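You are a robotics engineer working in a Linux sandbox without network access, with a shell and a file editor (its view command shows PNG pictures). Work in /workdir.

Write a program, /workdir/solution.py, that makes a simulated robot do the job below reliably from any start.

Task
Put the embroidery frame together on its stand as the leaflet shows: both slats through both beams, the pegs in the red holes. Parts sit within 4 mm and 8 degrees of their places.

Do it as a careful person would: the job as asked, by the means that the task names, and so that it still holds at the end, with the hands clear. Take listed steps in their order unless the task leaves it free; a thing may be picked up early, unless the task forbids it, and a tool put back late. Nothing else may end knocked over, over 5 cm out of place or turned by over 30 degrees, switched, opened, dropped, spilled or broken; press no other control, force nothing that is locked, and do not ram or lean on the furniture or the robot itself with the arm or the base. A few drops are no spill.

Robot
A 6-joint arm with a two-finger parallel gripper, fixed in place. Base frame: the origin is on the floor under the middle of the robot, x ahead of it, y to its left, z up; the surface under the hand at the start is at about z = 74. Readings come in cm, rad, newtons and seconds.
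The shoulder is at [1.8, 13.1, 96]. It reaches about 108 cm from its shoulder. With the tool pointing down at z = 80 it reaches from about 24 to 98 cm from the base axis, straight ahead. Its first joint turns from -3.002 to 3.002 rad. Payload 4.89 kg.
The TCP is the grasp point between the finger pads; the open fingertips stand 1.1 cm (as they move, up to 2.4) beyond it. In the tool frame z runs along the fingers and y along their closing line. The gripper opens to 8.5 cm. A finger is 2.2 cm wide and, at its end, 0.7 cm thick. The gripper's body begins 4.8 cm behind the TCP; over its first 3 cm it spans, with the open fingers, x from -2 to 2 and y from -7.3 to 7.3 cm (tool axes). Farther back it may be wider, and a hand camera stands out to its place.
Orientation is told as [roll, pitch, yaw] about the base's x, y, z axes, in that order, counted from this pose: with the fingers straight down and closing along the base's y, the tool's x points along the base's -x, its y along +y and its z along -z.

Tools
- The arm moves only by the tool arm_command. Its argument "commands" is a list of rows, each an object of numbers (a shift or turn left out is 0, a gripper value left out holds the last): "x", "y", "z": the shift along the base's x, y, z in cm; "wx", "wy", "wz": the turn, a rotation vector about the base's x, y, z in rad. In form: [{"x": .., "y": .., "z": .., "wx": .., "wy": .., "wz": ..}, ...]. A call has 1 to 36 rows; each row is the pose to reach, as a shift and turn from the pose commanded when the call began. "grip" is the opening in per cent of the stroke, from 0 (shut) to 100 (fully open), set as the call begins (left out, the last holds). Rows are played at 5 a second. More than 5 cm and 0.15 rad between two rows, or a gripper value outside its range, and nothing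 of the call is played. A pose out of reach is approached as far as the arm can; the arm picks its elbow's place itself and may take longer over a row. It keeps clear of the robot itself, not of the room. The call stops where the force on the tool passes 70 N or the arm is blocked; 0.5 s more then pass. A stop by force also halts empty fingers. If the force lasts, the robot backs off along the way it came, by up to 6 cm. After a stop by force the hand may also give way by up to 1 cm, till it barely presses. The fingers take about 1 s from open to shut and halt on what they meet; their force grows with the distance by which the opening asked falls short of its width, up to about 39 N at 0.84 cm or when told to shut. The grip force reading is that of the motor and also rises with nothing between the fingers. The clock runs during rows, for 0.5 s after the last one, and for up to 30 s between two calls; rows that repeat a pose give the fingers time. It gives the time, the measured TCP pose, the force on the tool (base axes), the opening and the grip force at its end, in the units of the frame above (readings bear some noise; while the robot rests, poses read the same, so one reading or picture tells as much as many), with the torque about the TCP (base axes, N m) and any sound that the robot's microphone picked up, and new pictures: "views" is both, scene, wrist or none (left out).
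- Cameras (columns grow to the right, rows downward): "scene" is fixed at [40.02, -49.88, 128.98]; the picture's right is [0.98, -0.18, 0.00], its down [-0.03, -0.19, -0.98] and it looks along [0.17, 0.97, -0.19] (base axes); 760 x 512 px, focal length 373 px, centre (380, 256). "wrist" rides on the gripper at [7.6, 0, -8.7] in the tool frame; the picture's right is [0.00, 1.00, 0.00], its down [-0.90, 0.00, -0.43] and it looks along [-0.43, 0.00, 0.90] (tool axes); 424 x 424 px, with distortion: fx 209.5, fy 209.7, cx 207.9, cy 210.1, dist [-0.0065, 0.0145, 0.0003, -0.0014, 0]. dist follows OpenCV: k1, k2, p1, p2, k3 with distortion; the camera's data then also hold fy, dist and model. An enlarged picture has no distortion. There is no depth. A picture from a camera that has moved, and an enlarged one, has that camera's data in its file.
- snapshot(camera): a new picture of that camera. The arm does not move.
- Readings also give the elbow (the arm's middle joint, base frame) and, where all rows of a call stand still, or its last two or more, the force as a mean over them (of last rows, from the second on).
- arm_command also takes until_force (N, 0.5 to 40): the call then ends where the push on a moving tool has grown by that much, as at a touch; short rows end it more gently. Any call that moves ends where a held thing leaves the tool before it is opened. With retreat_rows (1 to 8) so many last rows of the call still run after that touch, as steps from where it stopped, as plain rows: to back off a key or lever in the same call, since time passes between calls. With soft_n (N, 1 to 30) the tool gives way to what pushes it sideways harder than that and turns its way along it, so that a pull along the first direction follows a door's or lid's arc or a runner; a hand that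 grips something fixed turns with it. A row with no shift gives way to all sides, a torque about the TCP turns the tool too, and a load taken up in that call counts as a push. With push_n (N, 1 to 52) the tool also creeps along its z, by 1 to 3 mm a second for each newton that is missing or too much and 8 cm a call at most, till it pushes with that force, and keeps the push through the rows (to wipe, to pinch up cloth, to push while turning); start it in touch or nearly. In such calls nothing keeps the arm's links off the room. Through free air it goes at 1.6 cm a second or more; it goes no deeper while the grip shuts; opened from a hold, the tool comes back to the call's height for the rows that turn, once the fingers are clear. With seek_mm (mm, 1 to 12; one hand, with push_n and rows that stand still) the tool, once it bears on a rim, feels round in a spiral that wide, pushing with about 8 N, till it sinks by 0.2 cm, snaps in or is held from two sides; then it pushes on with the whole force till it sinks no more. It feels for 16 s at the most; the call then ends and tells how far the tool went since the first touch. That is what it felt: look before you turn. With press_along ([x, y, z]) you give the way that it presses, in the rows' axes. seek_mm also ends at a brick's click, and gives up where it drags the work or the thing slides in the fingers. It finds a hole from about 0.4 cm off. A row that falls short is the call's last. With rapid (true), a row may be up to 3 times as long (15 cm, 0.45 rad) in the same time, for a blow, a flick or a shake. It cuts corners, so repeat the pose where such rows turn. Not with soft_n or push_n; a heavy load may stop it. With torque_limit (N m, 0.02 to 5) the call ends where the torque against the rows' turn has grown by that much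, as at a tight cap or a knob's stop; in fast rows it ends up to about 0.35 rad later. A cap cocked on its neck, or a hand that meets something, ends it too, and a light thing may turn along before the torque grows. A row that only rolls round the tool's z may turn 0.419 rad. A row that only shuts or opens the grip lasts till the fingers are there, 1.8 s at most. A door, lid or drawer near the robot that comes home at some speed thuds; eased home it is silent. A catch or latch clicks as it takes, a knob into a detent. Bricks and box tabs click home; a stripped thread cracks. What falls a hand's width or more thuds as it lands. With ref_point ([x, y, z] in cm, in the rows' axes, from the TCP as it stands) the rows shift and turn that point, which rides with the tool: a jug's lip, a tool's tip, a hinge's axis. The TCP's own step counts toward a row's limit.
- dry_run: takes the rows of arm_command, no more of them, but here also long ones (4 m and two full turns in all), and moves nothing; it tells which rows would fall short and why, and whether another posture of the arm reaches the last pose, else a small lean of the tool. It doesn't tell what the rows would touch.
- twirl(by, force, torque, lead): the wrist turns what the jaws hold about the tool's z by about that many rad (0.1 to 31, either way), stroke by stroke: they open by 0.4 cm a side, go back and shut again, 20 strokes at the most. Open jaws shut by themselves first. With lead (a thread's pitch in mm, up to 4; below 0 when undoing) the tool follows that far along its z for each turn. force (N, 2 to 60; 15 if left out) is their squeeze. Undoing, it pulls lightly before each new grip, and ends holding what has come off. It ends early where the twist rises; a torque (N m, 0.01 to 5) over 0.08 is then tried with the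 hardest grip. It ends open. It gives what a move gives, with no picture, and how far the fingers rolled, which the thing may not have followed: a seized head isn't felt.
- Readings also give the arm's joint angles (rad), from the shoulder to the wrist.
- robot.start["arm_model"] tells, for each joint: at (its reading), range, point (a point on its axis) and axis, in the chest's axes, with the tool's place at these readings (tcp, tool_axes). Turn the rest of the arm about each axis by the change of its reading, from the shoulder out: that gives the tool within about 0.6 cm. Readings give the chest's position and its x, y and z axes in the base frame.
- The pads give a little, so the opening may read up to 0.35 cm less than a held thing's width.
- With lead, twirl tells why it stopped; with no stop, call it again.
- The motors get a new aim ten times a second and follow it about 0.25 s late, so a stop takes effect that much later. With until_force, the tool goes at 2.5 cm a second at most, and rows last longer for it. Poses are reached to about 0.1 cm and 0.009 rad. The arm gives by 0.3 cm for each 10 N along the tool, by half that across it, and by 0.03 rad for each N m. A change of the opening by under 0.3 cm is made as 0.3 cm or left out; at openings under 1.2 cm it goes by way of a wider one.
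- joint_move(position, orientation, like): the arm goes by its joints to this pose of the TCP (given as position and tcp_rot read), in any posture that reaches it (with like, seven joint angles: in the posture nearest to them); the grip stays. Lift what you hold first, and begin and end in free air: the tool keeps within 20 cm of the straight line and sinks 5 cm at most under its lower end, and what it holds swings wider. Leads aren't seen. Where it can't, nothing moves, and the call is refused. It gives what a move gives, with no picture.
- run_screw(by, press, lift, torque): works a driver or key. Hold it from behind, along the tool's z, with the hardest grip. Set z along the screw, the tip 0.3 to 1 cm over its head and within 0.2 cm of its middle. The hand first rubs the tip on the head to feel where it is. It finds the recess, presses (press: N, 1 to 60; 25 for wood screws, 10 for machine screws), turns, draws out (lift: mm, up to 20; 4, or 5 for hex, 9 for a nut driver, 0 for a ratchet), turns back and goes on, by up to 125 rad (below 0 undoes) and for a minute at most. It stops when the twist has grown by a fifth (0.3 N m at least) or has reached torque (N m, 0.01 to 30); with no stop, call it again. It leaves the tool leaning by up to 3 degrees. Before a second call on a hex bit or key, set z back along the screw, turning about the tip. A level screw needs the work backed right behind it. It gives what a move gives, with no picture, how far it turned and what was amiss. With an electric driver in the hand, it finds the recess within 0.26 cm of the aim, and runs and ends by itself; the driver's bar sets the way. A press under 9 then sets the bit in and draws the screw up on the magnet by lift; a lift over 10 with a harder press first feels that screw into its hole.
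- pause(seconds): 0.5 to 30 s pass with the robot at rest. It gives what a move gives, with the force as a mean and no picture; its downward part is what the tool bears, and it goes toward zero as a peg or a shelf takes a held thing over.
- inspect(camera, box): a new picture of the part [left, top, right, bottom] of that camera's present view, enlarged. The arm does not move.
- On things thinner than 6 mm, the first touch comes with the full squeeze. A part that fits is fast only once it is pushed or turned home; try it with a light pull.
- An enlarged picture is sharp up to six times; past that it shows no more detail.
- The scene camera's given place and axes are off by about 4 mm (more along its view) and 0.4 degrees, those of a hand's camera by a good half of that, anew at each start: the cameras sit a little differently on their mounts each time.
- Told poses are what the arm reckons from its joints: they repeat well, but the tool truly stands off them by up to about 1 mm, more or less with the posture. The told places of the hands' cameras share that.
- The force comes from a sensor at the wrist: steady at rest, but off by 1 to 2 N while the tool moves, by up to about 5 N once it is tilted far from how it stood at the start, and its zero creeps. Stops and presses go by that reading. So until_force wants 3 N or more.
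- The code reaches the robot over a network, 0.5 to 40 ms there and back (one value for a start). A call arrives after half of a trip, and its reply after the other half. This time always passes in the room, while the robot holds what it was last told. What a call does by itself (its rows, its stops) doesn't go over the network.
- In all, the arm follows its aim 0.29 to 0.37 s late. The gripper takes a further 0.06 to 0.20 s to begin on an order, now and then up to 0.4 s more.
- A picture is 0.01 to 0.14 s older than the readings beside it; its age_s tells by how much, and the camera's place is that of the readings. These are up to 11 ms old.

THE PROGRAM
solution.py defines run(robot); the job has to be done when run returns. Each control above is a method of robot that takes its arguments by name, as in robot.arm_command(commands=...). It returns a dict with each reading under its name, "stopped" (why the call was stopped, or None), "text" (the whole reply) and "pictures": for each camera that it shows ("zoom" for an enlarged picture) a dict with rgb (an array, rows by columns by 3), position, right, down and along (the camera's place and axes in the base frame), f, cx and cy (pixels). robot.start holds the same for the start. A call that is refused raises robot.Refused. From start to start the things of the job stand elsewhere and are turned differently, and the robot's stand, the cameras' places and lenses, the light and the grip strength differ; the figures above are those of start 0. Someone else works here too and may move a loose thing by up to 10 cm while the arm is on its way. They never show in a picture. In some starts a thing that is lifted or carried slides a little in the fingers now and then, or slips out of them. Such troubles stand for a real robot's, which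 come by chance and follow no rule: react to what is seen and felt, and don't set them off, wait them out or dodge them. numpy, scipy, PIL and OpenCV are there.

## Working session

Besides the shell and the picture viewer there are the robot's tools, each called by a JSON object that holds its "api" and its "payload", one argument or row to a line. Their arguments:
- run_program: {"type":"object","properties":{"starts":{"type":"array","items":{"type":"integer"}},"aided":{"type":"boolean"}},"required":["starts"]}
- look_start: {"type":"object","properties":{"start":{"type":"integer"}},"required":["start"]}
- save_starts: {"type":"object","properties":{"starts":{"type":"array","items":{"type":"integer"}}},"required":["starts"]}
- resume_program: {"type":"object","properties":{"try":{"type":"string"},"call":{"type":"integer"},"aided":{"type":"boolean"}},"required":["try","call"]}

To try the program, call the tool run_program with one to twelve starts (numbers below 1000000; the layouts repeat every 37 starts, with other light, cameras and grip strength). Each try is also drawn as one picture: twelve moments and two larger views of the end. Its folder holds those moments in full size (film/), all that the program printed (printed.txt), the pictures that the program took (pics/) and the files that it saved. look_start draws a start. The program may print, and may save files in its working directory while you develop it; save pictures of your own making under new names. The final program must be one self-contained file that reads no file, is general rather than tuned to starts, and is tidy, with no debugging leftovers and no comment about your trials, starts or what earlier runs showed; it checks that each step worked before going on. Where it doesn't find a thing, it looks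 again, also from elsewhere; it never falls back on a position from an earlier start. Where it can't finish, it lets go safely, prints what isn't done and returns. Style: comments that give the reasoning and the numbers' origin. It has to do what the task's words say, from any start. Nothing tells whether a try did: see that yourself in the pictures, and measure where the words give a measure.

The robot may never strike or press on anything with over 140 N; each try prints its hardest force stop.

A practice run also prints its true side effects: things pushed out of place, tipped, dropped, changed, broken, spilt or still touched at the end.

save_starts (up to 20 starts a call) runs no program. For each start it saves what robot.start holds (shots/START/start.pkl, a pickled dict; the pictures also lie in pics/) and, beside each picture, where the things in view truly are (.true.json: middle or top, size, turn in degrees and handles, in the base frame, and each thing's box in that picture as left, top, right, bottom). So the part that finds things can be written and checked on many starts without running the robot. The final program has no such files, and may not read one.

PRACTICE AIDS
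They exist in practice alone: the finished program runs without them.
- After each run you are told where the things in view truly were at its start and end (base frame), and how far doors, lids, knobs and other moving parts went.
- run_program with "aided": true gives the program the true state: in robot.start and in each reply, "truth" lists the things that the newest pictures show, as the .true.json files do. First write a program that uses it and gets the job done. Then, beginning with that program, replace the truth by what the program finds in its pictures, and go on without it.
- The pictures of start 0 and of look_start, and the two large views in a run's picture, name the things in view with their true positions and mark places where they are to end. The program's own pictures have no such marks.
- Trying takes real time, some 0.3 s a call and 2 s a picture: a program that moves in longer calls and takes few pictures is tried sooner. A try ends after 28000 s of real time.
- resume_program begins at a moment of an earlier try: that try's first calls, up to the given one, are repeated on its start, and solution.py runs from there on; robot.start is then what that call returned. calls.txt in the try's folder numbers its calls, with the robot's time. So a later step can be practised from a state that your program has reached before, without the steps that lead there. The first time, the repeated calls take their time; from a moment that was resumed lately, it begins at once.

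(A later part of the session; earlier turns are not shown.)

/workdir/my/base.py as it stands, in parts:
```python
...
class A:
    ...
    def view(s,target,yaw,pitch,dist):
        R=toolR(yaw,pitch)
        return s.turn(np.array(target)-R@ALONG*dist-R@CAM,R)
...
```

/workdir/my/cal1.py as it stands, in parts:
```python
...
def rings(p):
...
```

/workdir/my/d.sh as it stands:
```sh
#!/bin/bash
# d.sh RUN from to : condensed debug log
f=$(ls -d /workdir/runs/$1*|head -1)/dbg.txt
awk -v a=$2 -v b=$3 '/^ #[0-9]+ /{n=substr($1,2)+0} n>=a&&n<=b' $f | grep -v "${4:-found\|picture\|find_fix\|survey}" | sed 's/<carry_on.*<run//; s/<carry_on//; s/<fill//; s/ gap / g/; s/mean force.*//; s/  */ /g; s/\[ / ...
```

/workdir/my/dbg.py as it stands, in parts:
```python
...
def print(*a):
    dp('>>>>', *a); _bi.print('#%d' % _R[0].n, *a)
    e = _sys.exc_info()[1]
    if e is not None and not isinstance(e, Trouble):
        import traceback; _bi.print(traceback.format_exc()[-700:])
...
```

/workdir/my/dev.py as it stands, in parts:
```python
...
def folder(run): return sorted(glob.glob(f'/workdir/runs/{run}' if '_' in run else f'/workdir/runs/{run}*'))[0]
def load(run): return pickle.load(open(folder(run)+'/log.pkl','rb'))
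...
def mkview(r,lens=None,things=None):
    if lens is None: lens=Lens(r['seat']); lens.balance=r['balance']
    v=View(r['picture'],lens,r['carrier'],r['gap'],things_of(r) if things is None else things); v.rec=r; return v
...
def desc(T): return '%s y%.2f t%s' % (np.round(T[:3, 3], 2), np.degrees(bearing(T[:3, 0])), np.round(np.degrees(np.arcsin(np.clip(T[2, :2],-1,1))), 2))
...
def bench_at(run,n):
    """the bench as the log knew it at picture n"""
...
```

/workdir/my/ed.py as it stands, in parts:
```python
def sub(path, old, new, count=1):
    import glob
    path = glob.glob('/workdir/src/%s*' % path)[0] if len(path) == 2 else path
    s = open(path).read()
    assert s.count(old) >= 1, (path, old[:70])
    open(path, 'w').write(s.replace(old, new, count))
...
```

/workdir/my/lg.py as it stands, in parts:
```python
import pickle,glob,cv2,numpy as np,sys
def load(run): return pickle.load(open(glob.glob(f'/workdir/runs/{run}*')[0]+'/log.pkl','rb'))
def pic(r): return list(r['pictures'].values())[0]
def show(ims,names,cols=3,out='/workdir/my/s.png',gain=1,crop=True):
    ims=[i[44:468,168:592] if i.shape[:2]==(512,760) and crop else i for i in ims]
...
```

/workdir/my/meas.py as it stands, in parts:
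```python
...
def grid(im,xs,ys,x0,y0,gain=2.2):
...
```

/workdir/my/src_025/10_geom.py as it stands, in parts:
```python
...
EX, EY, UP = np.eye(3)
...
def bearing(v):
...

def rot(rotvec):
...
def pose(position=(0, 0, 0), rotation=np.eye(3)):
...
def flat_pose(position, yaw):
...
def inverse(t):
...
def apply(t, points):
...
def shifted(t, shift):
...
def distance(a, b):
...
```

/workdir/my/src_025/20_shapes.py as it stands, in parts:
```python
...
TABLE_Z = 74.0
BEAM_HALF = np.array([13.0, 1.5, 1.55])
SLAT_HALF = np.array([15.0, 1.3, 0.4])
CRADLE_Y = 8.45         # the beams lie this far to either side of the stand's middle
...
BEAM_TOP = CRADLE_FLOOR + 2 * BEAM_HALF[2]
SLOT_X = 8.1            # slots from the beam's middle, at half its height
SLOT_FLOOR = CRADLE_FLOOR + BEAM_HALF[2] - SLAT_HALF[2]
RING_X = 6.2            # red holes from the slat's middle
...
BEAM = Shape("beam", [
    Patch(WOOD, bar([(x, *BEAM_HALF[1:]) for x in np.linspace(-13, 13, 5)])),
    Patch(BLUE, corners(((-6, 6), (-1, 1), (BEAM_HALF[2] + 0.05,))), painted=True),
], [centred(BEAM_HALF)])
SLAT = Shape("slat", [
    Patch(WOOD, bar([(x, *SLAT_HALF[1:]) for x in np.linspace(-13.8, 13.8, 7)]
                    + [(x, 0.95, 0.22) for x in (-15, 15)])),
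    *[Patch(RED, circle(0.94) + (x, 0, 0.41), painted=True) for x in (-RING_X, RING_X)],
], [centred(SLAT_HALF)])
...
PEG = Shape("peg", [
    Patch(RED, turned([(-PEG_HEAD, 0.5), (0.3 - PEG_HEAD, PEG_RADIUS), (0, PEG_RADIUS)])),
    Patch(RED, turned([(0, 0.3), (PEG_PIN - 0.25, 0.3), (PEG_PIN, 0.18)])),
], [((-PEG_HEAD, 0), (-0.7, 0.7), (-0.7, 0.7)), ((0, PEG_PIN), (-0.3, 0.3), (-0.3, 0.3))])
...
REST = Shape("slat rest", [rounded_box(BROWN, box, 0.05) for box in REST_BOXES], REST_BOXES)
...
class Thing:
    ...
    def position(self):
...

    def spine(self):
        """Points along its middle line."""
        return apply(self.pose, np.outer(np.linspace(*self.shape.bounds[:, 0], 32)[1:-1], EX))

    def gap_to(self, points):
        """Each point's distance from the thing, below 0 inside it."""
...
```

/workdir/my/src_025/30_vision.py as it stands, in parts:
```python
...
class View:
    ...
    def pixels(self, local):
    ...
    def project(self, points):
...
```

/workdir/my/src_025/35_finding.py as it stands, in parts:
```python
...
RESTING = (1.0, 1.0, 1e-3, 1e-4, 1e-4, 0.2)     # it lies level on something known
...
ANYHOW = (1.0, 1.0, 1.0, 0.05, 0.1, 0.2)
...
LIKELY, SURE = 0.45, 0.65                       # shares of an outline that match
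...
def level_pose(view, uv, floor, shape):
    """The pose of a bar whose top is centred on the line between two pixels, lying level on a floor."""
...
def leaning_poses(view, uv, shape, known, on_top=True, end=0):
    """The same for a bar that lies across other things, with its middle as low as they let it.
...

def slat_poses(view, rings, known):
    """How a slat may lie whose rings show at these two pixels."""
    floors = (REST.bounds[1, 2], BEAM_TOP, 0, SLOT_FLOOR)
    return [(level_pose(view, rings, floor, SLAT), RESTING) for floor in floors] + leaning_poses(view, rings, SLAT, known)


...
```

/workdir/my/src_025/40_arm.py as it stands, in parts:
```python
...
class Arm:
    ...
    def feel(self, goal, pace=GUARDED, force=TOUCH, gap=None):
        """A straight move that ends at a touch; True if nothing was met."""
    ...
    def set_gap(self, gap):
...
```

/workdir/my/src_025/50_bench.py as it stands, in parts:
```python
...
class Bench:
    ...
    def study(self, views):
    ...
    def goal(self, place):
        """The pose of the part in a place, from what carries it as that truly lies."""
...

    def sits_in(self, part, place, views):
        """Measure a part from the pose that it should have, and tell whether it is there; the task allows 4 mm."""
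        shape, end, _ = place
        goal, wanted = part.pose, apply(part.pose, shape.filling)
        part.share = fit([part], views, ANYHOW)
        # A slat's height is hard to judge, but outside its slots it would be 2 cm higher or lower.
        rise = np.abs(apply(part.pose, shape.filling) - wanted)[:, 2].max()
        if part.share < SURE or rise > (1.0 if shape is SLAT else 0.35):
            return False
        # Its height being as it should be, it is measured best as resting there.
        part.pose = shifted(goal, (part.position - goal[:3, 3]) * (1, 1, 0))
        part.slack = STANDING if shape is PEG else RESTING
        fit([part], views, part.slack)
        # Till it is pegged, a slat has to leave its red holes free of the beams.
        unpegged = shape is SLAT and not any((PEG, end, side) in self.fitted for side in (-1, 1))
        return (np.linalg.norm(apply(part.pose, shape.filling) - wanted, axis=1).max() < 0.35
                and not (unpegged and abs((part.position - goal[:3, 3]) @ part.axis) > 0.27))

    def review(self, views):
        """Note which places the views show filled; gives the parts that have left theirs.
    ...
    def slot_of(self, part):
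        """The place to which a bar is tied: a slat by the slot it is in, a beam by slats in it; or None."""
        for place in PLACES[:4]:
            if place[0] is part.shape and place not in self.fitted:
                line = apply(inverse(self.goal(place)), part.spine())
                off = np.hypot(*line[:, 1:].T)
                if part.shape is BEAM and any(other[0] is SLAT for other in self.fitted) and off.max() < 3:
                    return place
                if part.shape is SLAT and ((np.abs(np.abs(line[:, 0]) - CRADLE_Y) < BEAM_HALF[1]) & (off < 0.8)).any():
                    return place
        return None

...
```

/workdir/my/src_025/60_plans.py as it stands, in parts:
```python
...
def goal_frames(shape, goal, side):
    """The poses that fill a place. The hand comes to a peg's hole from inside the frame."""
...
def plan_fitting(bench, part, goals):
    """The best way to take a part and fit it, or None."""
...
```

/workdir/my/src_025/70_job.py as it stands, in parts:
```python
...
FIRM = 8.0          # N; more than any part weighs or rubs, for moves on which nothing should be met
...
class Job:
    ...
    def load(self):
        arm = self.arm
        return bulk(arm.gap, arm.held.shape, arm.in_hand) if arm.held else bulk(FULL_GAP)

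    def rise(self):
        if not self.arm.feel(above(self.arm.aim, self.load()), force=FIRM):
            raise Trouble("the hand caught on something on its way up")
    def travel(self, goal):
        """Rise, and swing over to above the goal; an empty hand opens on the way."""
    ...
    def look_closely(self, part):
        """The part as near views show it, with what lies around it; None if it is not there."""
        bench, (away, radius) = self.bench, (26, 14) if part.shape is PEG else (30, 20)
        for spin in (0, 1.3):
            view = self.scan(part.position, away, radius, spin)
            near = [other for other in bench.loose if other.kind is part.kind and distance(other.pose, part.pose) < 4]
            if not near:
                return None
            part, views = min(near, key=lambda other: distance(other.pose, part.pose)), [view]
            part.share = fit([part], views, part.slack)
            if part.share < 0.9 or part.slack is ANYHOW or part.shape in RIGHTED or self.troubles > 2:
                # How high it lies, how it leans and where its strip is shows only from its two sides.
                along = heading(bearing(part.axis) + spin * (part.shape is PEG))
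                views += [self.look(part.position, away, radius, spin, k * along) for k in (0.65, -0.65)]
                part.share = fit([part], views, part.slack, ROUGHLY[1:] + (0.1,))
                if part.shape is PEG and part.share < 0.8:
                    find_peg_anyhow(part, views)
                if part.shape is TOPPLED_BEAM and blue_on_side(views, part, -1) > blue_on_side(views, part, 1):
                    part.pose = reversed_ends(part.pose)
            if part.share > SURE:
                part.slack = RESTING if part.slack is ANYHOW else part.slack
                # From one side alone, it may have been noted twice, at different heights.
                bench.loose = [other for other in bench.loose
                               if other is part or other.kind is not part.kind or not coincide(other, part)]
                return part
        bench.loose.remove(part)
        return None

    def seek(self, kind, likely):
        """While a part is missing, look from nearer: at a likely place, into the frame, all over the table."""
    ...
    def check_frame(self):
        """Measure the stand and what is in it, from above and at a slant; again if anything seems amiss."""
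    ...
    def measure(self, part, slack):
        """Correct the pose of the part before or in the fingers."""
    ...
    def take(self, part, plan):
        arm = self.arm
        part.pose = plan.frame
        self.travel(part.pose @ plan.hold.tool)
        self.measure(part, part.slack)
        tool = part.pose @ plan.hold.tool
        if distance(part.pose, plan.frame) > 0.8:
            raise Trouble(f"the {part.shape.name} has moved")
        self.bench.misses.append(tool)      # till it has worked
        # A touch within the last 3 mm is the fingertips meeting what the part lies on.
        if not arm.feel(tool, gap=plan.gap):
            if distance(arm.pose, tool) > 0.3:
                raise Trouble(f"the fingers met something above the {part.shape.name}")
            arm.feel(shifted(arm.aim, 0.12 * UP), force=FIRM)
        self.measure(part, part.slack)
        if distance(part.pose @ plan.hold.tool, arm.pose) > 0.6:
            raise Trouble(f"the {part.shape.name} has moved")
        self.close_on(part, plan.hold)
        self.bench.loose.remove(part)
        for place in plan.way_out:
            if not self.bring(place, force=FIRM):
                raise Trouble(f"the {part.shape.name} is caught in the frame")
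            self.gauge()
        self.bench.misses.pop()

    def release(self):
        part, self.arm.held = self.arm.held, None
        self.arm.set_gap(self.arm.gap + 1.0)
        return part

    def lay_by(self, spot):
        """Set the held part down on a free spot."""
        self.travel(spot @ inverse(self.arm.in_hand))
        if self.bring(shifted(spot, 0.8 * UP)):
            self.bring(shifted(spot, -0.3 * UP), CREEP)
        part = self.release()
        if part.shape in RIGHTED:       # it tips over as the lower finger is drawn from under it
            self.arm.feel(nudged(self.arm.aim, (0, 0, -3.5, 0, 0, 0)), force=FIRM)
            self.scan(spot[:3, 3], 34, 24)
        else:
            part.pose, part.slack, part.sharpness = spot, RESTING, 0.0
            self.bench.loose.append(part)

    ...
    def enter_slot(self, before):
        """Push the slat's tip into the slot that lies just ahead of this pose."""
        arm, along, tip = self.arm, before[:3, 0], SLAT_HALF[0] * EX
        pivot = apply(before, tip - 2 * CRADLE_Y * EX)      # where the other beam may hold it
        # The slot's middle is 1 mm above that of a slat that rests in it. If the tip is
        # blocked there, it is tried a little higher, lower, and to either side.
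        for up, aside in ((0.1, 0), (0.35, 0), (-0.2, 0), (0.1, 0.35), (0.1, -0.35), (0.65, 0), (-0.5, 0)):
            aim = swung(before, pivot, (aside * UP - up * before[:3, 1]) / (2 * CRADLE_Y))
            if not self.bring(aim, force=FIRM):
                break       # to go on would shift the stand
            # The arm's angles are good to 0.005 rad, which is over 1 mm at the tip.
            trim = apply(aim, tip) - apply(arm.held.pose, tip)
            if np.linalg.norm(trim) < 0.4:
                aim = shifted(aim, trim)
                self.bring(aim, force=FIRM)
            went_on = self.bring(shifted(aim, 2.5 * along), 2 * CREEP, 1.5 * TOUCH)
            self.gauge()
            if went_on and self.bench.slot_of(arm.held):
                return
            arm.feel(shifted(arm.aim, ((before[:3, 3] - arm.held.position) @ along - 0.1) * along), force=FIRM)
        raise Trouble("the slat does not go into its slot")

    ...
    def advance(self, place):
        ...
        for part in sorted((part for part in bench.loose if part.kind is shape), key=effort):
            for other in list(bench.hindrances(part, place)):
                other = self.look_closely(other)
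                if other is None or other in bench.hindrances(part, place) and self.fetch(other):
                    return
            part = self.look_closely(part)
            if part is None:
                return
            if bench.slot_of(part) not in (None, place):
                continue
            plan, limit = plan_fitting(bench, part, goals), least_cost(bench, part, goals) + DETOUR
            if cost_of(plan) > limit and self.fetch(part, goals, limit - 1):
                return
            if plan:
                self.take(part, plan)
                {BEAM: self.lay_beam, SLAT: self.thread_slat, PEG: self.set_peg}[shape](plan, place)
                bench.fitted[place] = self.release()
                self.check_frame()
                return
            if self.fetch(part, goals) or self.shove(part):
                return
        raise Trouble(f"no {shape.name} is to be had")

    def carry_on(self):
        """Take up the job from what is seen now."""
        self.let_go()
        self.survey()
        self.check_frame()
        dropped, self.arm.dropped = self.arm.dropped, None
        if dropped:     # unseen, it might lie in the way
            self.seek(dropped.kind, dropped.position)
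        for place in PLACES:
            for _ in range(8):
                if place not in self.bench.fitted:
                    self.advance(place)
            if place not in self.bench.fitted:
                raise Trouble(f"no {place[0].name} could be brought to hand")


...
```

```bash
cd /workdir && cat my/ed.py && python - <<'EOF'
import sys; sys.path.insert(0,'my')
from ed import *
sub('20','''    def spine(self):
        """Points along its middle line."""
        return apply(self.pose, np.outer(np.linspace(*self.shape.bounds[:, 0], 32)[1:-1], EX))
''','''    def spine(self, with_ends=False):
        """Points along its middle line."""
        points = apply(self.pose, np.outer(np.linspace(*self.shape.bounds[:, 0], 32), EX))
        return points if with_ends else points[1:-1]
''')
sub('35','''def slat_poses(view, rings, known):
    """How a slat may lie whose rings show at these two pixels."""
    floors = (REST.bounds[1, 2], BEAM_TOP, 0, SLOT_FLOOR)
    return [(level_pose(view, rings, floor, SLAT), RESTING) for floor in floors] + leaning_poses(view, rings, SLAT, known)
''','''def hanging_poses(view, rings, beam):
    """The poses of a slat that sags out of a slot of this beam, if its rings would show about there."""
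    outs, sags = (grid.ravel() for grid in np.meshgrid(np.arange(0, 16.6, 0.25), np.arange(0, 0.3, 0.02)))
    ways = np.c_[np.cos(sags), 0 * sags, -np.sin(sags)]
    own = (outs[:, None] + (-RING_X, RING_X))[..., None] * ways[:, None] + SLAT_HALF[2] * UP
    for end, side in itertools.product((-1, 1), repeat=2):
        slot = flat_pose(apply(beam.pose, end * SLOT_X * EX), bearing(side * beam.pose[:3, 1]))
        uv = view.project(apply(slot, own))
        off = np.min([np.linalg.norm(uv - pair, axis=2).max(1) for pair in (rings, rings[::-1])], axis=0)
        off[(outs + SLAT_HALF[0]) * np.sin(sags) > slot[2, 3] - TABLE_Z] = np.inf
        k = off.argmin()
        if off[k] < view.f / np.linalg.norm(slot[:3, 3] - view.eye):    # a centimetre
            yield slot @ pose(outs[k] * ways[k], rot(sags[k] * EY)), ANYHOW


def slat_poses(view, rings, known):
    """How a slat may lie whose rings show at these two pixels."""
    floors = (REST.bounds[1, 2], BEAM_TOP, 0, SLOT_FLOOR)
    return ([(level_pose(view, rings, floor, SLAT), RESTING) for floor in floors]
            + [guess for beam in known if beam.shape is BEAM for guess in hanging_poses(view, rings, beam)]
            + leaning_poses(view, rings, SLAT, known))
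''')
sub('50','''        if part.share < SURE or rise > (1.0 if shape is SLAT else 0.35):
            return False
''','''        if part.share < SURE or rise > (1.0 if shape is SLAT or self.is_pierced(part) else 0.35):
            return False
        if self.is_pierced(part):       # the slat's weight tips it; it falls back as the slat is raised
            near, part.pose = distance(part.pose, goal) < 0.9, goal
            return near
''')
sub('50','''    def sits_in(self, part''','''    def is_pierced(self, part):
        """Whether this is a beam with a loose slat in it."""
        return part.shape is BEAM and any(other.shape is SLAT and part.gap_to(other.spine()).min() < -0.5
                                          for other in self.loose)

    def sits_in(self, part''')
sub('50','''                line = apply(inverse(self.goal(place)), part.spine())
                off = np.hypot(*line[:, 1:].T)
''','''                line = apply(inverse(self.goal(place)), part.spine(with_ends=True))
                off, at_beam = np.hypot(*line[:, 1:].T), np.abs(np.abs(line[:, 0]) - CRADLE_Y) < BEAM_HALF[1] + 0.2
''')
sub('50','''((np.abs(np.abs(line[:, 0]) - CRADLE_Y) < BEAM_HALF[1]) & (off < 0.8)).any()''','''(at_beam & (off < 0.8)).any()''')
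sub('70','''            if went_on and self.bench.slot_of(arm.held):
                return
            arm.feel(shifted(arm.aim, ((before[:3, 3] - arm.held.position) @ along - 0.1) * along), force=FIRM)
''','''            gained = (arm.held.position - before[:3, 3]) @ along
            if went_on and gained > 1.8 and self.bench.slot_of(arm.held):
                return
            arm.feel(shifted(arm.aim, -(gained + 0.1) * along), force=FIRM)
''')
sub('70','''                part.slack = RESTING if part.slack is ANYHOW else part.slack
''','')
sub('70','''        arm = self.arm
        part.pose = plan.frame
        self.travel(part.pose @ plan.hold.tool)
        self.measure(part, part.slack)
''','''        # Height and lean are left as measured from several sides; one picture cannot better them.
        arm, slack = self.arm, RESTING if part.slack is ANYHOW else part.slack
        part.pose = plan.frame
        self.travel(part.pose @ plan.hold.tool)
        self.measure(part, slack)
''')
sub('70','''        self.measure(part, part.slack)
''','''        self.measure(part, slack)
''')
sub('70','''        part, self.arm.held = self.arm.held, None
        self.arm.set_gap(self.arm.gap + 1.0)
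''','''        part, self.arm.held = self.arm.held, None
        part.slack, part.sharpness = ANYHOW, 0.0    # it may settle; any view of it is better than this
        self.arm.set_gap(self.arm.gap + 1.0)
''')
sub('70','''            part.pose, part.slack, part.sharpness = spot, RESTING, 0.0
''','''            part.pose, part.slack = spot, RESTING
''')
sub('70','''        self.check_frame()
        dropped, self.arm.dropped = self.arm.dropped, None
        if dropped:     # unseen, it might lie in the way
            self.seek(dropped.kind, dropped.position)
''','''        dropped, self.arm.dropped = self.arm.dropped, None
        if dropped:     # unseen, it might lie in the way
            self.seek(dropped.kind, dropped.position)
        self.check_frame()
''')
sub('70','''            if bench.slot_of(part) not in (None, place):
                continue
''','''            if bench.slot_of(part) not in (None, place):
                continue
            if bench.is_pierced(part):
                self.check_frame()
                if part not in bench.loose:
                    return
''')
EOF
cat > my/t22.py <<'EOF'
from dev import *
import time
for run,n0,n1 in (('025_start77',114,134),('025_start75',0,0),('025_start83',0,0),('025_start78',191,208),('023_start56',0,0)):
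    log=load(run)
    if not n0:
        import re
        txt=open(folder(run)+'/printed.txt').read().split('\n')
        k=[i for i,l in enumerate(txt) if 'beam does not sit' in l][0]
        n0,n1=[int(re.match(r'#(\d+)',txt[i]).group(1)) for i in (k-1,k)]
    b=bench_at(run,n0); b.loose=[t for t in b.loose if t.shape is not SLAT or t.position[2]<77]
    print(run,n0,n1,[(p[0].name,p[1:]) for p in b.fitted],[(t.shape.name,desc(t.pose)) for t in b.loose if t.shape is SLAT])
    vs=[mkview(r,things=[]) for r in log if n0<r['n']<=n1 and r['where'].startswith('survey')]
    t0=time.time(); b.study(vs); print('  study %.0fs'%(time.time()-t0),[(t.shape.name,desc(t.pose),round(t.share,2),b.slot_of(t) and b.slot_of(t)[1:]) for t in b.loose if t.shape is not PEG])
    rs=[r for r in log if n0<r['n']<=n1 and 'check_frame' in r['where']]
    am=b.review([mkview(r) for r in rs]); print('  amiss',[(p[0].name,desc(t.pose)) for p,t in am.items()],[(p[0].name,p[1:]) for p in b.fitted])
    for p in b.loose:
        pl=b.slot_of(p)
        if pl:
            plan=plan_fitting(b,p,goal_frames(pl[0],b.goal(pl),pl[2])); print('  plan',plan and (plan.cost,plan.hold.along,desc(plan.frame),[desc(w) for w in plan.way_out]))
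EOF
cd my && python t22.py
```

```text
def sub(path, old, new, count=1):
    import glob
    path = glob.glob('/workdir/src/%s*' % path)[0] if len(path) == 2 else path
    s = open(path).read()
    assert s.count(old) >= 1, (path, old[:70])
    open(path, 'w').write(s.replace(old, new, count))
def between(path, a, b, new):
    import glob
    path = glob.glob('/workdir/src/%s*' % path)[0]
    s = open(path).read(); i = s.index(a); j = s.index(b, i) if b else len(s)
    open(path, 'w').write(s[:i] + new + s[j:])
025_start77 114 134 [('beam', (0, -1)), ('beam', (0, 1))] [('slat', '[77.11  9.64 76.3 ] y-58.82 t[0. 0.]')]
  study 7s [('slat', '[64.4 15.  77.5] y-45.65 t[-10.3   -0.78]', np.float64(0.88), (-1, 0)), ('slat', '[77.13  9.57 76.3 ] y-58.67 t[-0. -0.]', np.float64(0.86), None)]
  amiss [] [('beam', (0, -1)), ('beam', (0, 1))]
  plan (np.float64(3.9182186909828824), -6, '[64.4 15.  77.5] y134.35 t[10.3   0.78]', ['[64.1  14.7  79.55] y134.45 t[0.   0.78]'])
025_start75 194 214 [('beam', (0, -1)), ('beam', (0, 1))] [('slat', '[76.52 25.3  76.3 ] y-69.33 t[-0.  0.]')]
  study 8s [('slat', '[54.58 23.91 74.4 ] y-41.35 t[0. 0.]', np.float64(0.88), None), ('slat', '[76.56 25.3  76.3 ] y110.72 t[0. 0.]', np.float64(0.97), None), ('slat', '[54.81 24.47 77.79] y-43.47 t[-13.25  -1.65]', np.float64(0.86), (-1, 0))]
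  amiss [] [('beam', (0, -1)), ('beam', (0, 1))]
  plan (np.float64(2.5161472184592126), -6, '[54.81 24.47 77.79] y136.53 t[13.25  1.65]', ['[54.56 24.22 79.55] y135.97 t[-0.    1.76]'])
025_start83 160 180 [('beam', (0, -1)), ('beam', (0, 1))] [('slat', '[77.73 23.88 76.3 ] y113.58 t[ 0. -0.]'), ('slat', '[77.73 23.88 76.3 ] y113.58 t[ 0. -0.]')]
  study 13s [('slat', '[35.99 55.58 77.06] y147.56 t[-11.45   0.82]', np.float64(0.91), (-1, 0)), ('slat', '[77.96 23.89 76.3 ] y-66.41 t[ 0. -0.]', np.float64(0.89), None)]
  amiss [] [('beam', (0, -1)), ('beam', (0, 1))]
  plan (np.float64(3.355468241513182), -6, '[35.99 55.58 77.06] y-32.44 t[11.45 -0.82]', ['[35.78 55.24 79.55] y-32.03 t[ 0.   -0.88]'])
025_start78 191 208 [('beam', (0, -1)), ('beam', (0, 1)), ('slat', (-1, 0))] []
  study 7s [('slat', '[44.51 66.04 77.74] y143.75 t[-6.16  0.77]', np.float64(0.9), (1, 0)), ('slat', '[44.9  66.77 76.3 ] y-32.32 t[0. 0.]', np.float64(0.96), None), ('slat', '[44.39 68.81 74.4 ] y-31.57 t[0. 0.]', np.float64(0.95), None)]
  amiss [] [('beam', (0, -1)), ('beam', (0, 1)), ('slat', (-1, 0))]
  plan (np.float64(4.087594359525115), -6, '[44.51 66.04 77.74] y-36.25 t[ 6.16 -0.77]', ['[44.38 65.87 79.55] y-36.33 t[-0.   -0.77]'])
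023_start56 169 193 [('beam', (0, -1)), ('beam', (0, 1)), ('slat', (-1, 0))] [('slat', '[74.03 27.53 74.4 ] y-45.91 t[-0.  0.]')]
  study 7s [('slat', '[74.03 27.53 74.4 ] y-45.91 t[-0.  0.]', 0.9, None), ('beam', '[59.99 56.45 75.55] y41.47 t[ 0. -0.]', np.float64(0.85), None), ('slat', '[48.91 74.66 74.4 ] y135.73 t[-0.  0.]', np.float64(0.85), None), ('beam', '[66.02 48.7  75.55] y39.43 t[-0.  0.]', np.float64(0.82), None)]
  amiss [('beam', '[67.79 42.41 79.9 ] y43.68 t[-5.1  0.7]')] [('beam', (0, -1)), ('beam', (0, 1)), ('slat', (-1, 0))]
```

```bash
cd /workdir && cat runs/023_start56/printed.txt | cut -c1-150; my/d.sh 023_start56 140 172 "found\|picture\|find_fix\|survey\|study\|sits_in" 170 | tail -40; cd my && python v.py 023_start56 3 raw 185-193
```

```text
#58 Looking again, for the beam was dropped on purpose.
#91 Looking again, for the slat was dropped on purpose.
#169 Looking again, for the stand is not where it was.
#193 Looking again, for a beam does not sit in its place.
#227 Looking again, for the beam was dropped on purpose.
#245 Looking again, for a beam does not sit in its place.
#287 Looking again, for a beam does not sit in its place.
#329 Looking again, for a beam does not sit in its place.
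#363 Looking again, for the beam was dropped on purpose.
#407 Looking again, for a beam does not sit in its place.
#449 Looking again, for a beam does not sit in its place.
#483 Looking again, for the beam was dropped on purpose.
#485 Not done; still to be fitted: beam, beam, slat, peg, peg, peg, peg.
 fit look_closely slat q1.00 [72.88 26.09 76.3 ] y-45.59 t[0 0] moved [-0.02 -0.01 0 ] [0 0 0.02]
== take slat at [72.88 26.09 76.3 ] y-45.59 t[0 0] cost 2.4 along -6.0 fingers [0. 0 -1.] g4.2 goal [66.42 55.98 79.55] y-45.85 t[0. 0]
 #141 t328 travel<take<advance r22 [68.73, 30.37, 85.53] g8.52 F[-0.2, -0.3, 0.9] 
 fit measure slat q1.00 [72.86 26.12 76.3 ] y-45.62 t[0 0] moved [-0.04 0 0 ] [0 0 -0.03]
 #143 t332 take<advance r17 [68.71, 30.37, 77.83] g4.15 F[-0.4, 0.2, 0.4] 
 fit measure slat q0.99 [72.84 26.11 76.3 ] y-45.64 t[0 0] moved [-0.01 -0.02 0 ] [0 0 -0.02]
 #145 t334 close_on<take<advance r2 [68.71, 30.37, 77.83] g2.59 F[-0.3, 0.1, 0.8] 
 in hand off [-0.07 -0.04 -0.03] [-0.17 0.11 -0.12]
 #146 t339 rise<travel<thread_slat r20 [68.7, 30.41, 86.87] g2.59 F[0.0, 0.2, -2.1] 
 #147 t343 travel<thread_slat<advance r17 [44.35, 78.72, 86.86] g2.59 F[-0.4, -0.3, 0.1] 
 fit measure slat q1.00 [48.5 74.46 84.97] y-45.69 t[-3.09 0.03] moved [0.03 0.02 -0.33] [0.2 2.87 0.01]
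 #149 t346 bring<thread_slat<advance r13 [44.28, 78.86, 81.04] g2.59 F[-0.3, 0.1, 0.6] 
 fit measure slat q1.00 [48.5 74.52 79.5 ] y-45.71 t[0.12 -0.31] moved [0.01 0 0.02] [-0.07 -0.06 -0.01]
 #151 t347 bring<enter_slot<thread_slat r2 [44.29, 78.86, 81.06] g2.59 F[-0.5, -0.2, 0.4] 
 #152 t348 bring<enter_slot<thread_slat r2 [44.17, 78.85, 81.06] g2.59 F[0.0, -0.1, 0.4] 
 #153 t350 bring<enter_slot<thread_slat r12 [44.79, 78.13, 81.06] g2.59 F[-0.4, 0.0, 0.2] row 7: TOUCH
 fit measure slat q1.00 [49.01 73.79 79.51] y-45.68 t[0.01 -0.28] moved [0. 0 -0.01] [0.04 0.11 0.04]
 #155 t352 enter_slot<thread_slat<advance r3 [44.04, 78.83, 81.05] g2.59 F[-0.1, -0.6, -0.1] 
 #156 t353 bring<enter_slot<thread_slat r2 [44.19, 78.87, 81.05] g2.59 F[-0.1, -0.4, -0.1] 
 #157 t354 bring<enter_slot<thread_slat r2 [44.19, 78.88, 81.07] g2.59 F[-0.2, -0.3, -0.1] 
 #158 t357 bring<enter_slot<thread_slat r12 [45.91, 77.03, 81.03] g2.59 F[-0.8, -0.2, 0.0] 
 fit measure slat q1.00 [50.14 72.66 79.6 ] y-45.90 t[1.01 -0.06] moved [0. 0 0] [-0.07 0.03 -0.01]
 #160 t363 bring<enter_slot<thread_slat r30 [53.96, 68.73, 81.04] g2.59 F[-0.1, -1.1, -1.6] row 26: TOUCH
 #161 t364 bring<enter_slot<thread_slat r7 [54.32, 68.46, 81.07] g2.59 F[0.4, -0.3, -1.7] row 4: TOUCH
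 #162 t365 bring<enter_slot<thread_slat r22 [54.59, 68.19, 81.06] g2.59 F[-0.4, -0.1, -0.8] row 5: TOUCH
 fit measure slat q0.91 [58.8 63.85 79.76] y-45.91 t[2.26 0.25] moved [-0.02 -0.01 0.21] [0.19 -1.99 -0.12]
 #164 t367 enter_slot<thread_slat<advance r5 [54.66, 68.09, 81.03] g2.59 F[3.3, -1.5, -0.8] row 3: TOUCH
 #165 t368 enter_slot<thread_slat<advance r5 [54.9, 67.85, 81.04] g2.59 F[2.6, -1.7, -0.9] row 3: TOUCH
 #166 t369 bring<enter_slot<thread_slat r5 [55.08, 67.67, 81.06] g2.59 F[2.3, -2.1, -0.8] row 4: TOUCH
 #167 t370 bring<enter_slot<thread_slat r4 [55.33, 67.45, 81.13] g2.59 F[2.8, -2.6, -0.7] row 4: TOUCH
 #168 t372 bring<enter_slot<thread_slat r16 [55.42, 67.4, 81.14] g2.59 F[-0.2, 0.2, 0.1] row 5: TOUCH
 fit measure slat q0.83 [59.56 63.06 79.76] y-46.34 t[1.59 -0.01] moved [-0.02 -0.02 0.06] [-0.14 -0.65 -0.21]
>>>> Looking again, for the stand is not where it was.
 #170 t379 bring<let_go r33 [44.41, 78.86, 80.72] g2.59 F[0.0, -0.6, 0.2] 
 #171 t383 rise<let_go r14 [44.41, 78.91, 86.93] g2.59 F[-0.2, -0.2, -0.5] 
 #172 t388 let_go r22 [44.37, 78.93, 77.77] g2.59 F[-0.3, -0.4, 1.3] row 21: TOUCH
```

View /workdir/my/s.png

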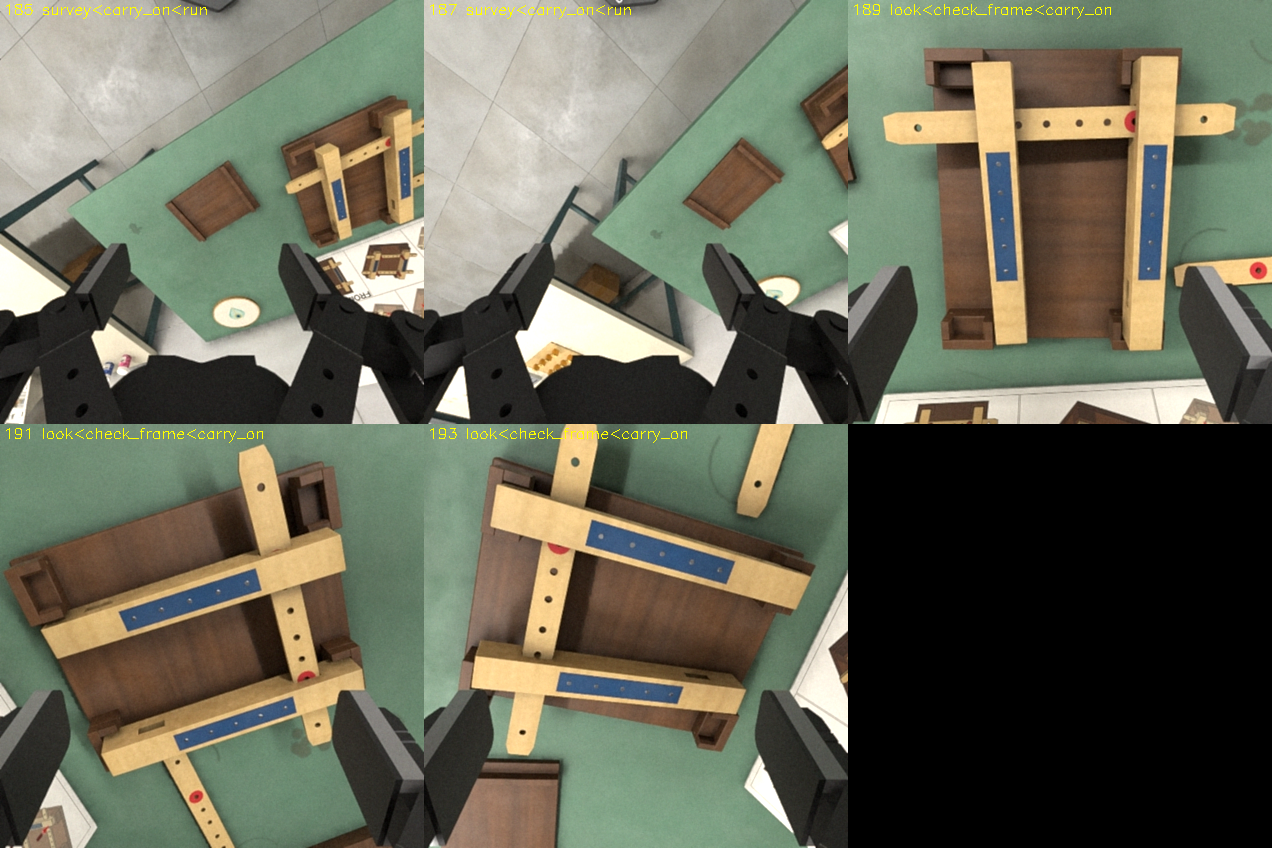

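```bash
cd /workdir && cat runs/025_start73/printed.txt | cut -c1-150; my/d.sh 025_start73 62 114 "found\|picture\|find_fix\|survey\|study\|sits_in\|look" 170 | tail -60
```

```text
#41 Looking again, for the beam was dropped on purpose.
#112 Looking again, for the beam does not go into its cradle.
#164 Looking again, for the beam was dropped on purpose.
#192 Looking again, for the beam slipped out of the fingers.
#224 Looking again, for the beam was dropped on purpose.
#255 Looking again, for the beam was dropped on purpose.
#286 Looking again, for the beam was dropped on purpose.
#394 Looking again, for the peg slipped out of the fingers.
#515 Looking again, for the peg slipped out of the fingers.
#657 Looking again, for the peg slipped out of the fingers.
#696 The frame is put together.
== take beam at [40.58 79.87 75.55] y-135.50 t[0. 0] cost 0.0 along 0.0 fingers [0. 0 -1.] g4.6 goal [50.41 36.27 79.55] y45.11 t[0. 0]
 #78 t190 travel<take<advance r10 [40.61, 79.89, 85.57] g8.53 F[-0.3, -0.2, 0.1] 
 fit measure beam q0.96 [40.58 79.86 75.55] y-135.59 t[0. 0] moved [0.01 0.01 0 ] [0. 0 -0.09]
 #80 t195 take<advance r17 [40.6, 79.8, 77.64] g4.65 F[0.2, -0.3, -0.1] 
 fit measure beam q0.95 [40.55 79.86 75.55] y-135.62 t[0. 0] moved [0.02 -0.02 0 ] [0. 0 -0.03]
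 #82 t196 close_on<take<advance r2 [40.57, 79.83, 77.66] g3.00 F[-0.9, -2.0, 3.8] 
 in hand off [0 -0.03 0.02] [0. -0.23 -0.14]
 #83 t202 rise<travel<lay_beam r23 [40.56, 79.88, 88.23] g3.00 F[-0.7, -0.4, -2.0] 
 #84 t209 travel<lay_beam<advance r34 [50.41, 36.27, 88.13] g3.00 F[0.3, -0.2, -1.4] 
 #85 t211 bring<lay_beam<advance r8 [50.47, 36.3, 85.69] g3.00 F[0.3, 0.2, -0.2] row 8: TOUCH
 #86 t213 bring<lay_beam<advance r3 [50.45, 36.29, 85.69] g3.00 F[0.4, 0.0, -0.2] row 3: TOUCH
 fit measure beam q0.91 [50.46 36.27 83.3 ] y45.20 t[-1.96 -0.38] moved [0.01 0.02 -0.28] [-0.27 1.79 0.04]
 #88 t214 bring<lay_beam<advance r4 [50.46, 36.3, 85.68] g3.00 F[0.4, 0.3, -0.3] row 2: TOUCH
 #89 t215 bring<lay_beam<advance r4 [50.47, 36.3, 85.68] g3.00 F[-0.4, -0.7, 0.1] row 2: TOUCH
 #90 t216 lay_beam<advance r4 [50.45, 36.3, 87.18] g3.00 F[0.2, -0.3, -1.7] 
 #91 t218 bring<lay_beam<advance r5 [50.43, 36.29, 85.69] g3.00 F[-1.0, 0.3, 3.9] 
 fit measure beam q0.98 [50.46 36.3 83.3 ] y45.20 t[-1.86 -0.37] moved [0 0 0] [-0.22 0.82 0 ]
 #93 t219 bring<lay_beam<advance r4 [50.41, 36.29, 85.68] g3.00 F[-1.1, 0.2, 3.2] row 2: TOUCH
 #94 t220 bring<lay_beam<advance r4 [50.45, 36.26, 85.69] g3.00 F[-1.0, 0.3, 0.3] row 2: TOUCH
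 #95 t222 lay_beam<advance r4 [50.43, 36.25, 87.18] g3.00 F[-0.4, 0.0, -1.3] 
 #96 t223 bring<lay_beam<advance r5 [50.37, 36.18, 85.68] g3.00 F[-0.4, 0.3, 0.0] row 5: TOUCH
 #97 t224 bring<lay_beam<advance r2 [50.33, 36.17, 85.66] g3.00 F[-1.4, 0.3, 5.0] 
 fit measure beam q0.97 [50.39 36.22 83.29] y44.84 t[-1.88 -0.46] moved [-0.01 0 0.02] [-0.26 1.51 -0.07]
 #99 t226 bring<lay_beam<advance r4 [50.34, 36.16, 85.66] g3.00 F[0.0, 0.0, 0.0] row 2: TOUCH
 #100 t226 bring<lay_beam<advance r4 [50.38, 36.17, 85.66] g3.00 F[-0.3, -0.4, 1.0] row 2: TOUCH
 #101 t228 lay_beam<advance r4 [50.32, 36.26, 87.15] g3.00 F[-0.4, -0.8, -2.2] 
 #102 t230 bring<lay_beam<advance r5 [50.33, 36.25, 85.65] g3.00 F[-0.3, -0.2, 2.6] row 5: TOUCH
 #103 t231 bring<lay_beam<advance r2 [50.35, 36.18, 85.64] g3.00 F[-0.6, 1.5, 4.7] 
 fit measure beam q0.97 [50.43 36.29 83.28] y45.37 t[-1.79 -0.03] moved [0 0 0.01] [-0.08 1.4 0.09]
 #105 t232 bring<lay_beam<advance r4 [50.33, 36.19, 85.63] g3.00 F[-0.6, -0.4, 2.8] row 2: TOUCH
 #106 t233 bring<lay_beam<advance r4 [50.36, 36.2, 85.64] g3.00 F[0.3, 0.3, 0.3] row 2: TOUCH
 #107 t234 lay_beam<advance r4 [50.38, 36.1, 87.11] g3.00 F[-0.4, -0.2, -1.7] 
 #108 t236 bring<lay_beam<advance r5 [50.3, 36.07, 85.61] g3.00 F[-0.7, -0.1, 4.8] 
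 fit measure beam q0.97 [50.43 36.19 83.28] y45.07 t[-1.83 -0.39] moved [-0.01 -0.01 0.03] [-0.08 1.24 0.14]
 #110 t237 bring<lay_beam<advance r4 [50.31, 36.05, 85.61] g3.00 F[0.0, 0.2, 1.5] row 2: TOUCH
 #111 t238 bring<lay_beam<advance r4 [50.35, 36.06, 85.62] g3.00 F[-0.8, -0.5, 1.2] row 2: TOUCH
 #112 t240 lay_beam<advance r4 [50.26, 36.17, 87.1] g3.00 F[-0.5, -0.1, -1.4] 
>>>> Looking again, for the beam does not go into its cradle.
 #113 t241 rise<let_go r5 [50.3, 36.13, 88.81] g3.00 F[-0.5, -0.1, -1.2] 
 #114 t250 travel<lay_by<let_go r36 [67.16, 19.13, 94.82] g3.00 F[-0.4, 0.1, -1.9] 
```

```bash
cd /workdir && my/d.sh 025_start73 30 77 "picture\|find_fix\|survey\|travel" 200 | tail -50; cd my && python v.py 025_start73 3 raw 56-62 87
```

```text
 fit measure beam q0.93 [35.72 57.52 75.55] y-140.20 t[0. 0] moved [-0.02 -0.04 0 ] [0 0 -0.06]
 #31 t83 take<advance r17 [35.77, 57.5, 77.67] g4.65 F[0.1, -0.6, 0.4] 
 fit measure beam q0.99 [35.72 57.51 75.55] y-140.23 t[0. 0] moved [0.01 0.01 0 ] [0. 0 -0.03]
 #33 t84 close_on<take<advance r2 [35.77, 57.51, 77.69] g3.00 F[-0.1, -0.6, 0.6] 
 in hand off [0.04 -0.04 -0.01] [0. 0 -0.22]
 #36 t98 bring<lay_beam<advance r8 [50.42, 36.26, 85.17] g3.00 F[-0.5, 0.1, -1.7] 
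 fit measure beam q0.95 [50.47 36.28 82.96] y45.25 t[0.66 -0.48] moved [0.01 0.02 -0.07] [-0.48 -0.66 0.05]
 #38 t100 bring<lay_beam<advance r4 [50.34, 36.16, 84.0] g3.00 F[-0.6, -1.1, -1.5] 
 #39 t102 bring<lay_beam<advance r6 [50.35, 36.17, 83.44] g3.00 F[-0.2, -0.2, -1.4] 
== GREMLIN drops beam [50.29 36.11 81.23] y45.24 t[-2.78 0.08]
 #40 t103 bring<lay_beam<advance r2 [50.35, 36.18, 83.44] g5.05 F[-0.8, -1.0, 0.0] 
 #41 t105 bring<lay_beam<advance r2 [50.35, 36.18, 83.45] g3.00 F[-0.3, -0.5, 0.1] 
>>>> Looking again, for the beam was dropped on purpose.
 #42 t106 let_go r2 [50.35, 36.18, 83.45] g4.65 F[-0.6, -0.8, 0.0] 
 #43 t108 rise<let_go r6 [50.33, 36.15, 85.66] g4.65 F[0.0, -0.4, -0.1] 
 fit study leaflet q0.55 [66.22 62.25 74. ] y-30.45 t[0. 0] moved [-0.02 -0.03 0 ] [0 0 0.1]
 fit study slat rest q0.66 [71.37 27.92 74. ] y127.32 t[0. 0] moved [-0.03 0.03 0 ] [0 0 0.15]
 fit study stand q0.67 [44.46 42.18 74. ] y45.09 t[0 0] moved [-0.02 -0.03 0 ] [0 0 0.01]
 fit study peg block q0.93 [21.01 73.28 74. ] y44.94 t[0 0] moved [0.01 0.01 0 ] [0 0 -0.1]
 fit study leaflet q0.79 [65.16 62.87 74. ] y-30.37 t[0 0] moved [0. 0 0] [0. 0 0.]
 fit study stand q0.67 [44.46 42.18 74. ] y45.09 t[0 0] moved [0 0 0] [0 0 0.]
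 fit study slat rest q0.66 [71.37 27.92 74. ] y127.32 t[0 0] moved [0 0 0] [0 0 0.]
 fit study peg block q0.93 [21.01 73.28 74. ] y44.94 t[0. 0] moved [0. 0 0] [0 0 0]
 found beam [50.41 36.15 80.75] y44.79 t[0 0] q0.85; beam [40.55 79.88 75.55] y44.75 t[0 0] q0.91; slat [68.23 25.58 76.3 ] y-52.76 t[0. 0] q0.97; slat [74.64 30.42 76.3 ] y-52.74 t[0 0] q0.96; peg [2
 found beam [50.36 36.11 80.05] y45.07 t[-2.41 1.39] q0.81; peg [24.66 45.18 74.7 ] y86.30 t[0 0] q0.81; peg [6.44 67.9 74.7 ] y-106.05 t[0 0] q0.64; peg [20.84 62.76 74.7 ] y75.53 t[0 0] q0.97; peg [
 found beam [50.73 35.9 79.55] y47.21 t[0 0] q0.88; beam [40.62 79.92 75.55] y44.32 t[0. 0] q0.78; peg [24.66 45.28 74.7 ] y86.08 t[0. 0] q0.60; peg [20.79 62.8 74.7 ] y76.25 t[0. 0] q0.71; peg [6.45 
 found beam [40.67 79.83 75.55] y44.17 t[0 0] q0.77; peg [24.59 45.32 74.7 ] y86.63 t[0. 0] q0.56; peg [20.72 62.89 74.7 ] y82.73 t[0. 0] q0.80; peg [6.44 67.96 74.7 ] y-100.65 t[0. 0] q0.82 | loose p
 found beam [50.14 36.43 79.55] y43.46 t[0 0] q0.77; slat [68.24 25.55 76.3 ] y-52.63 t[0. 0] q0.97; slat [74.64 30.41 76.3 ] y-52.63 t[0. 0] q0.92 | loose ppsbbpps
 found slat [68.29 25.49 76.3 ] y-52.62 t[0. 0] q0.96; slat [74.73 30.6 75.95] y-52.80 t[0.17 -1.42] q0.82 | loose ppsbbpps
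 fit check_frame stand q0.87 [44.48 42.19 74. ] y45.18 t[0. 0] moved [0.02 -0.01 0 ] [0 0 0.09]
 fit check_frame stand q0.81 [44.42 42.23 74. ] y45.11 t[0. 0] moved [0 0.07 0 ] [0 0 -0.06]
 fit sits_in beam q0.88 [50.3 36.14 80.27] y45.06 t[-2.42 -0.11] moved [-0.17 -0.01 0.72] [-0.1 2.42 -0.05]
 fit sits_in beam q0.05 [38.74 48.29 79.61] y45.11 t[0.83 0.11] moved [0.28 -0.16 0.06] [0.11 -0.83 0 ]
 found beam [50.4 36.21 80.75] y45.05 t[0 0] q0.69; peg [24.63 45.19 74.7 ] y87.77 t[0. 0] q0.73; peg [69.73 34.88 74.7 ] y-164.87 t[0. 0] q0.72 | loose ppsbppsbp
 fit look_closely beam q0.69 [50.4 36.21 80.75] y45.05 t[0 0] moved [0. 0 0] [0 0 0]
 fit look_closely beam q0.43 [50.4 36.21 80.75] y45.04 t[0 0] moved [0 0 0] [0. 0 -0.01]
 found beam [50.37 36.21 80.75] y45.14 t[0 0] q0.78; slat [74.52 30.46 76.3 ] y127.33 t[0. 0] q0.91; peg [70.54 19.33 75.6 ] y-155.22 t[0. 0] q0.45 | loose ppbpppbsp
 fit look_closely beam q0.78 [50.37 36.21 80.75] y45.14 t[0 0] moved [0 0 0] [0. 0 0]
 fit look_closely beam q0.50 [50.42 36.25 80.75] y45.16 t[0. 0] moved [0.06 0 0 ] [0 0 0.03]
 found beam [40.58 79.88 75.55] y44.49 t[0. 0] q0.88; peg [26.09 89.29 74.7 ] y57.36 t[0 0] q1.00 | loose ppppspsbp
 fit look_closely beam q0.88 [40.58 79.88 75.55] y44.49 t[0. 0] moved [0 0 0] [0 0 0.01]
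 fit look_closely beam q0.91 [40.58 79.87 75.55] y44.50 t[0 0] moved [0 -0.01 0 ] [0 0 0.01]
== take beam at [40.58 79.87 75.55] y-135.50 t[0. 0] cost 0.0 along 0.0 fingers [0. 0 -1.] g4.6 goal [50.41 36.27 79.55] y45.11 t[0. 0]
```

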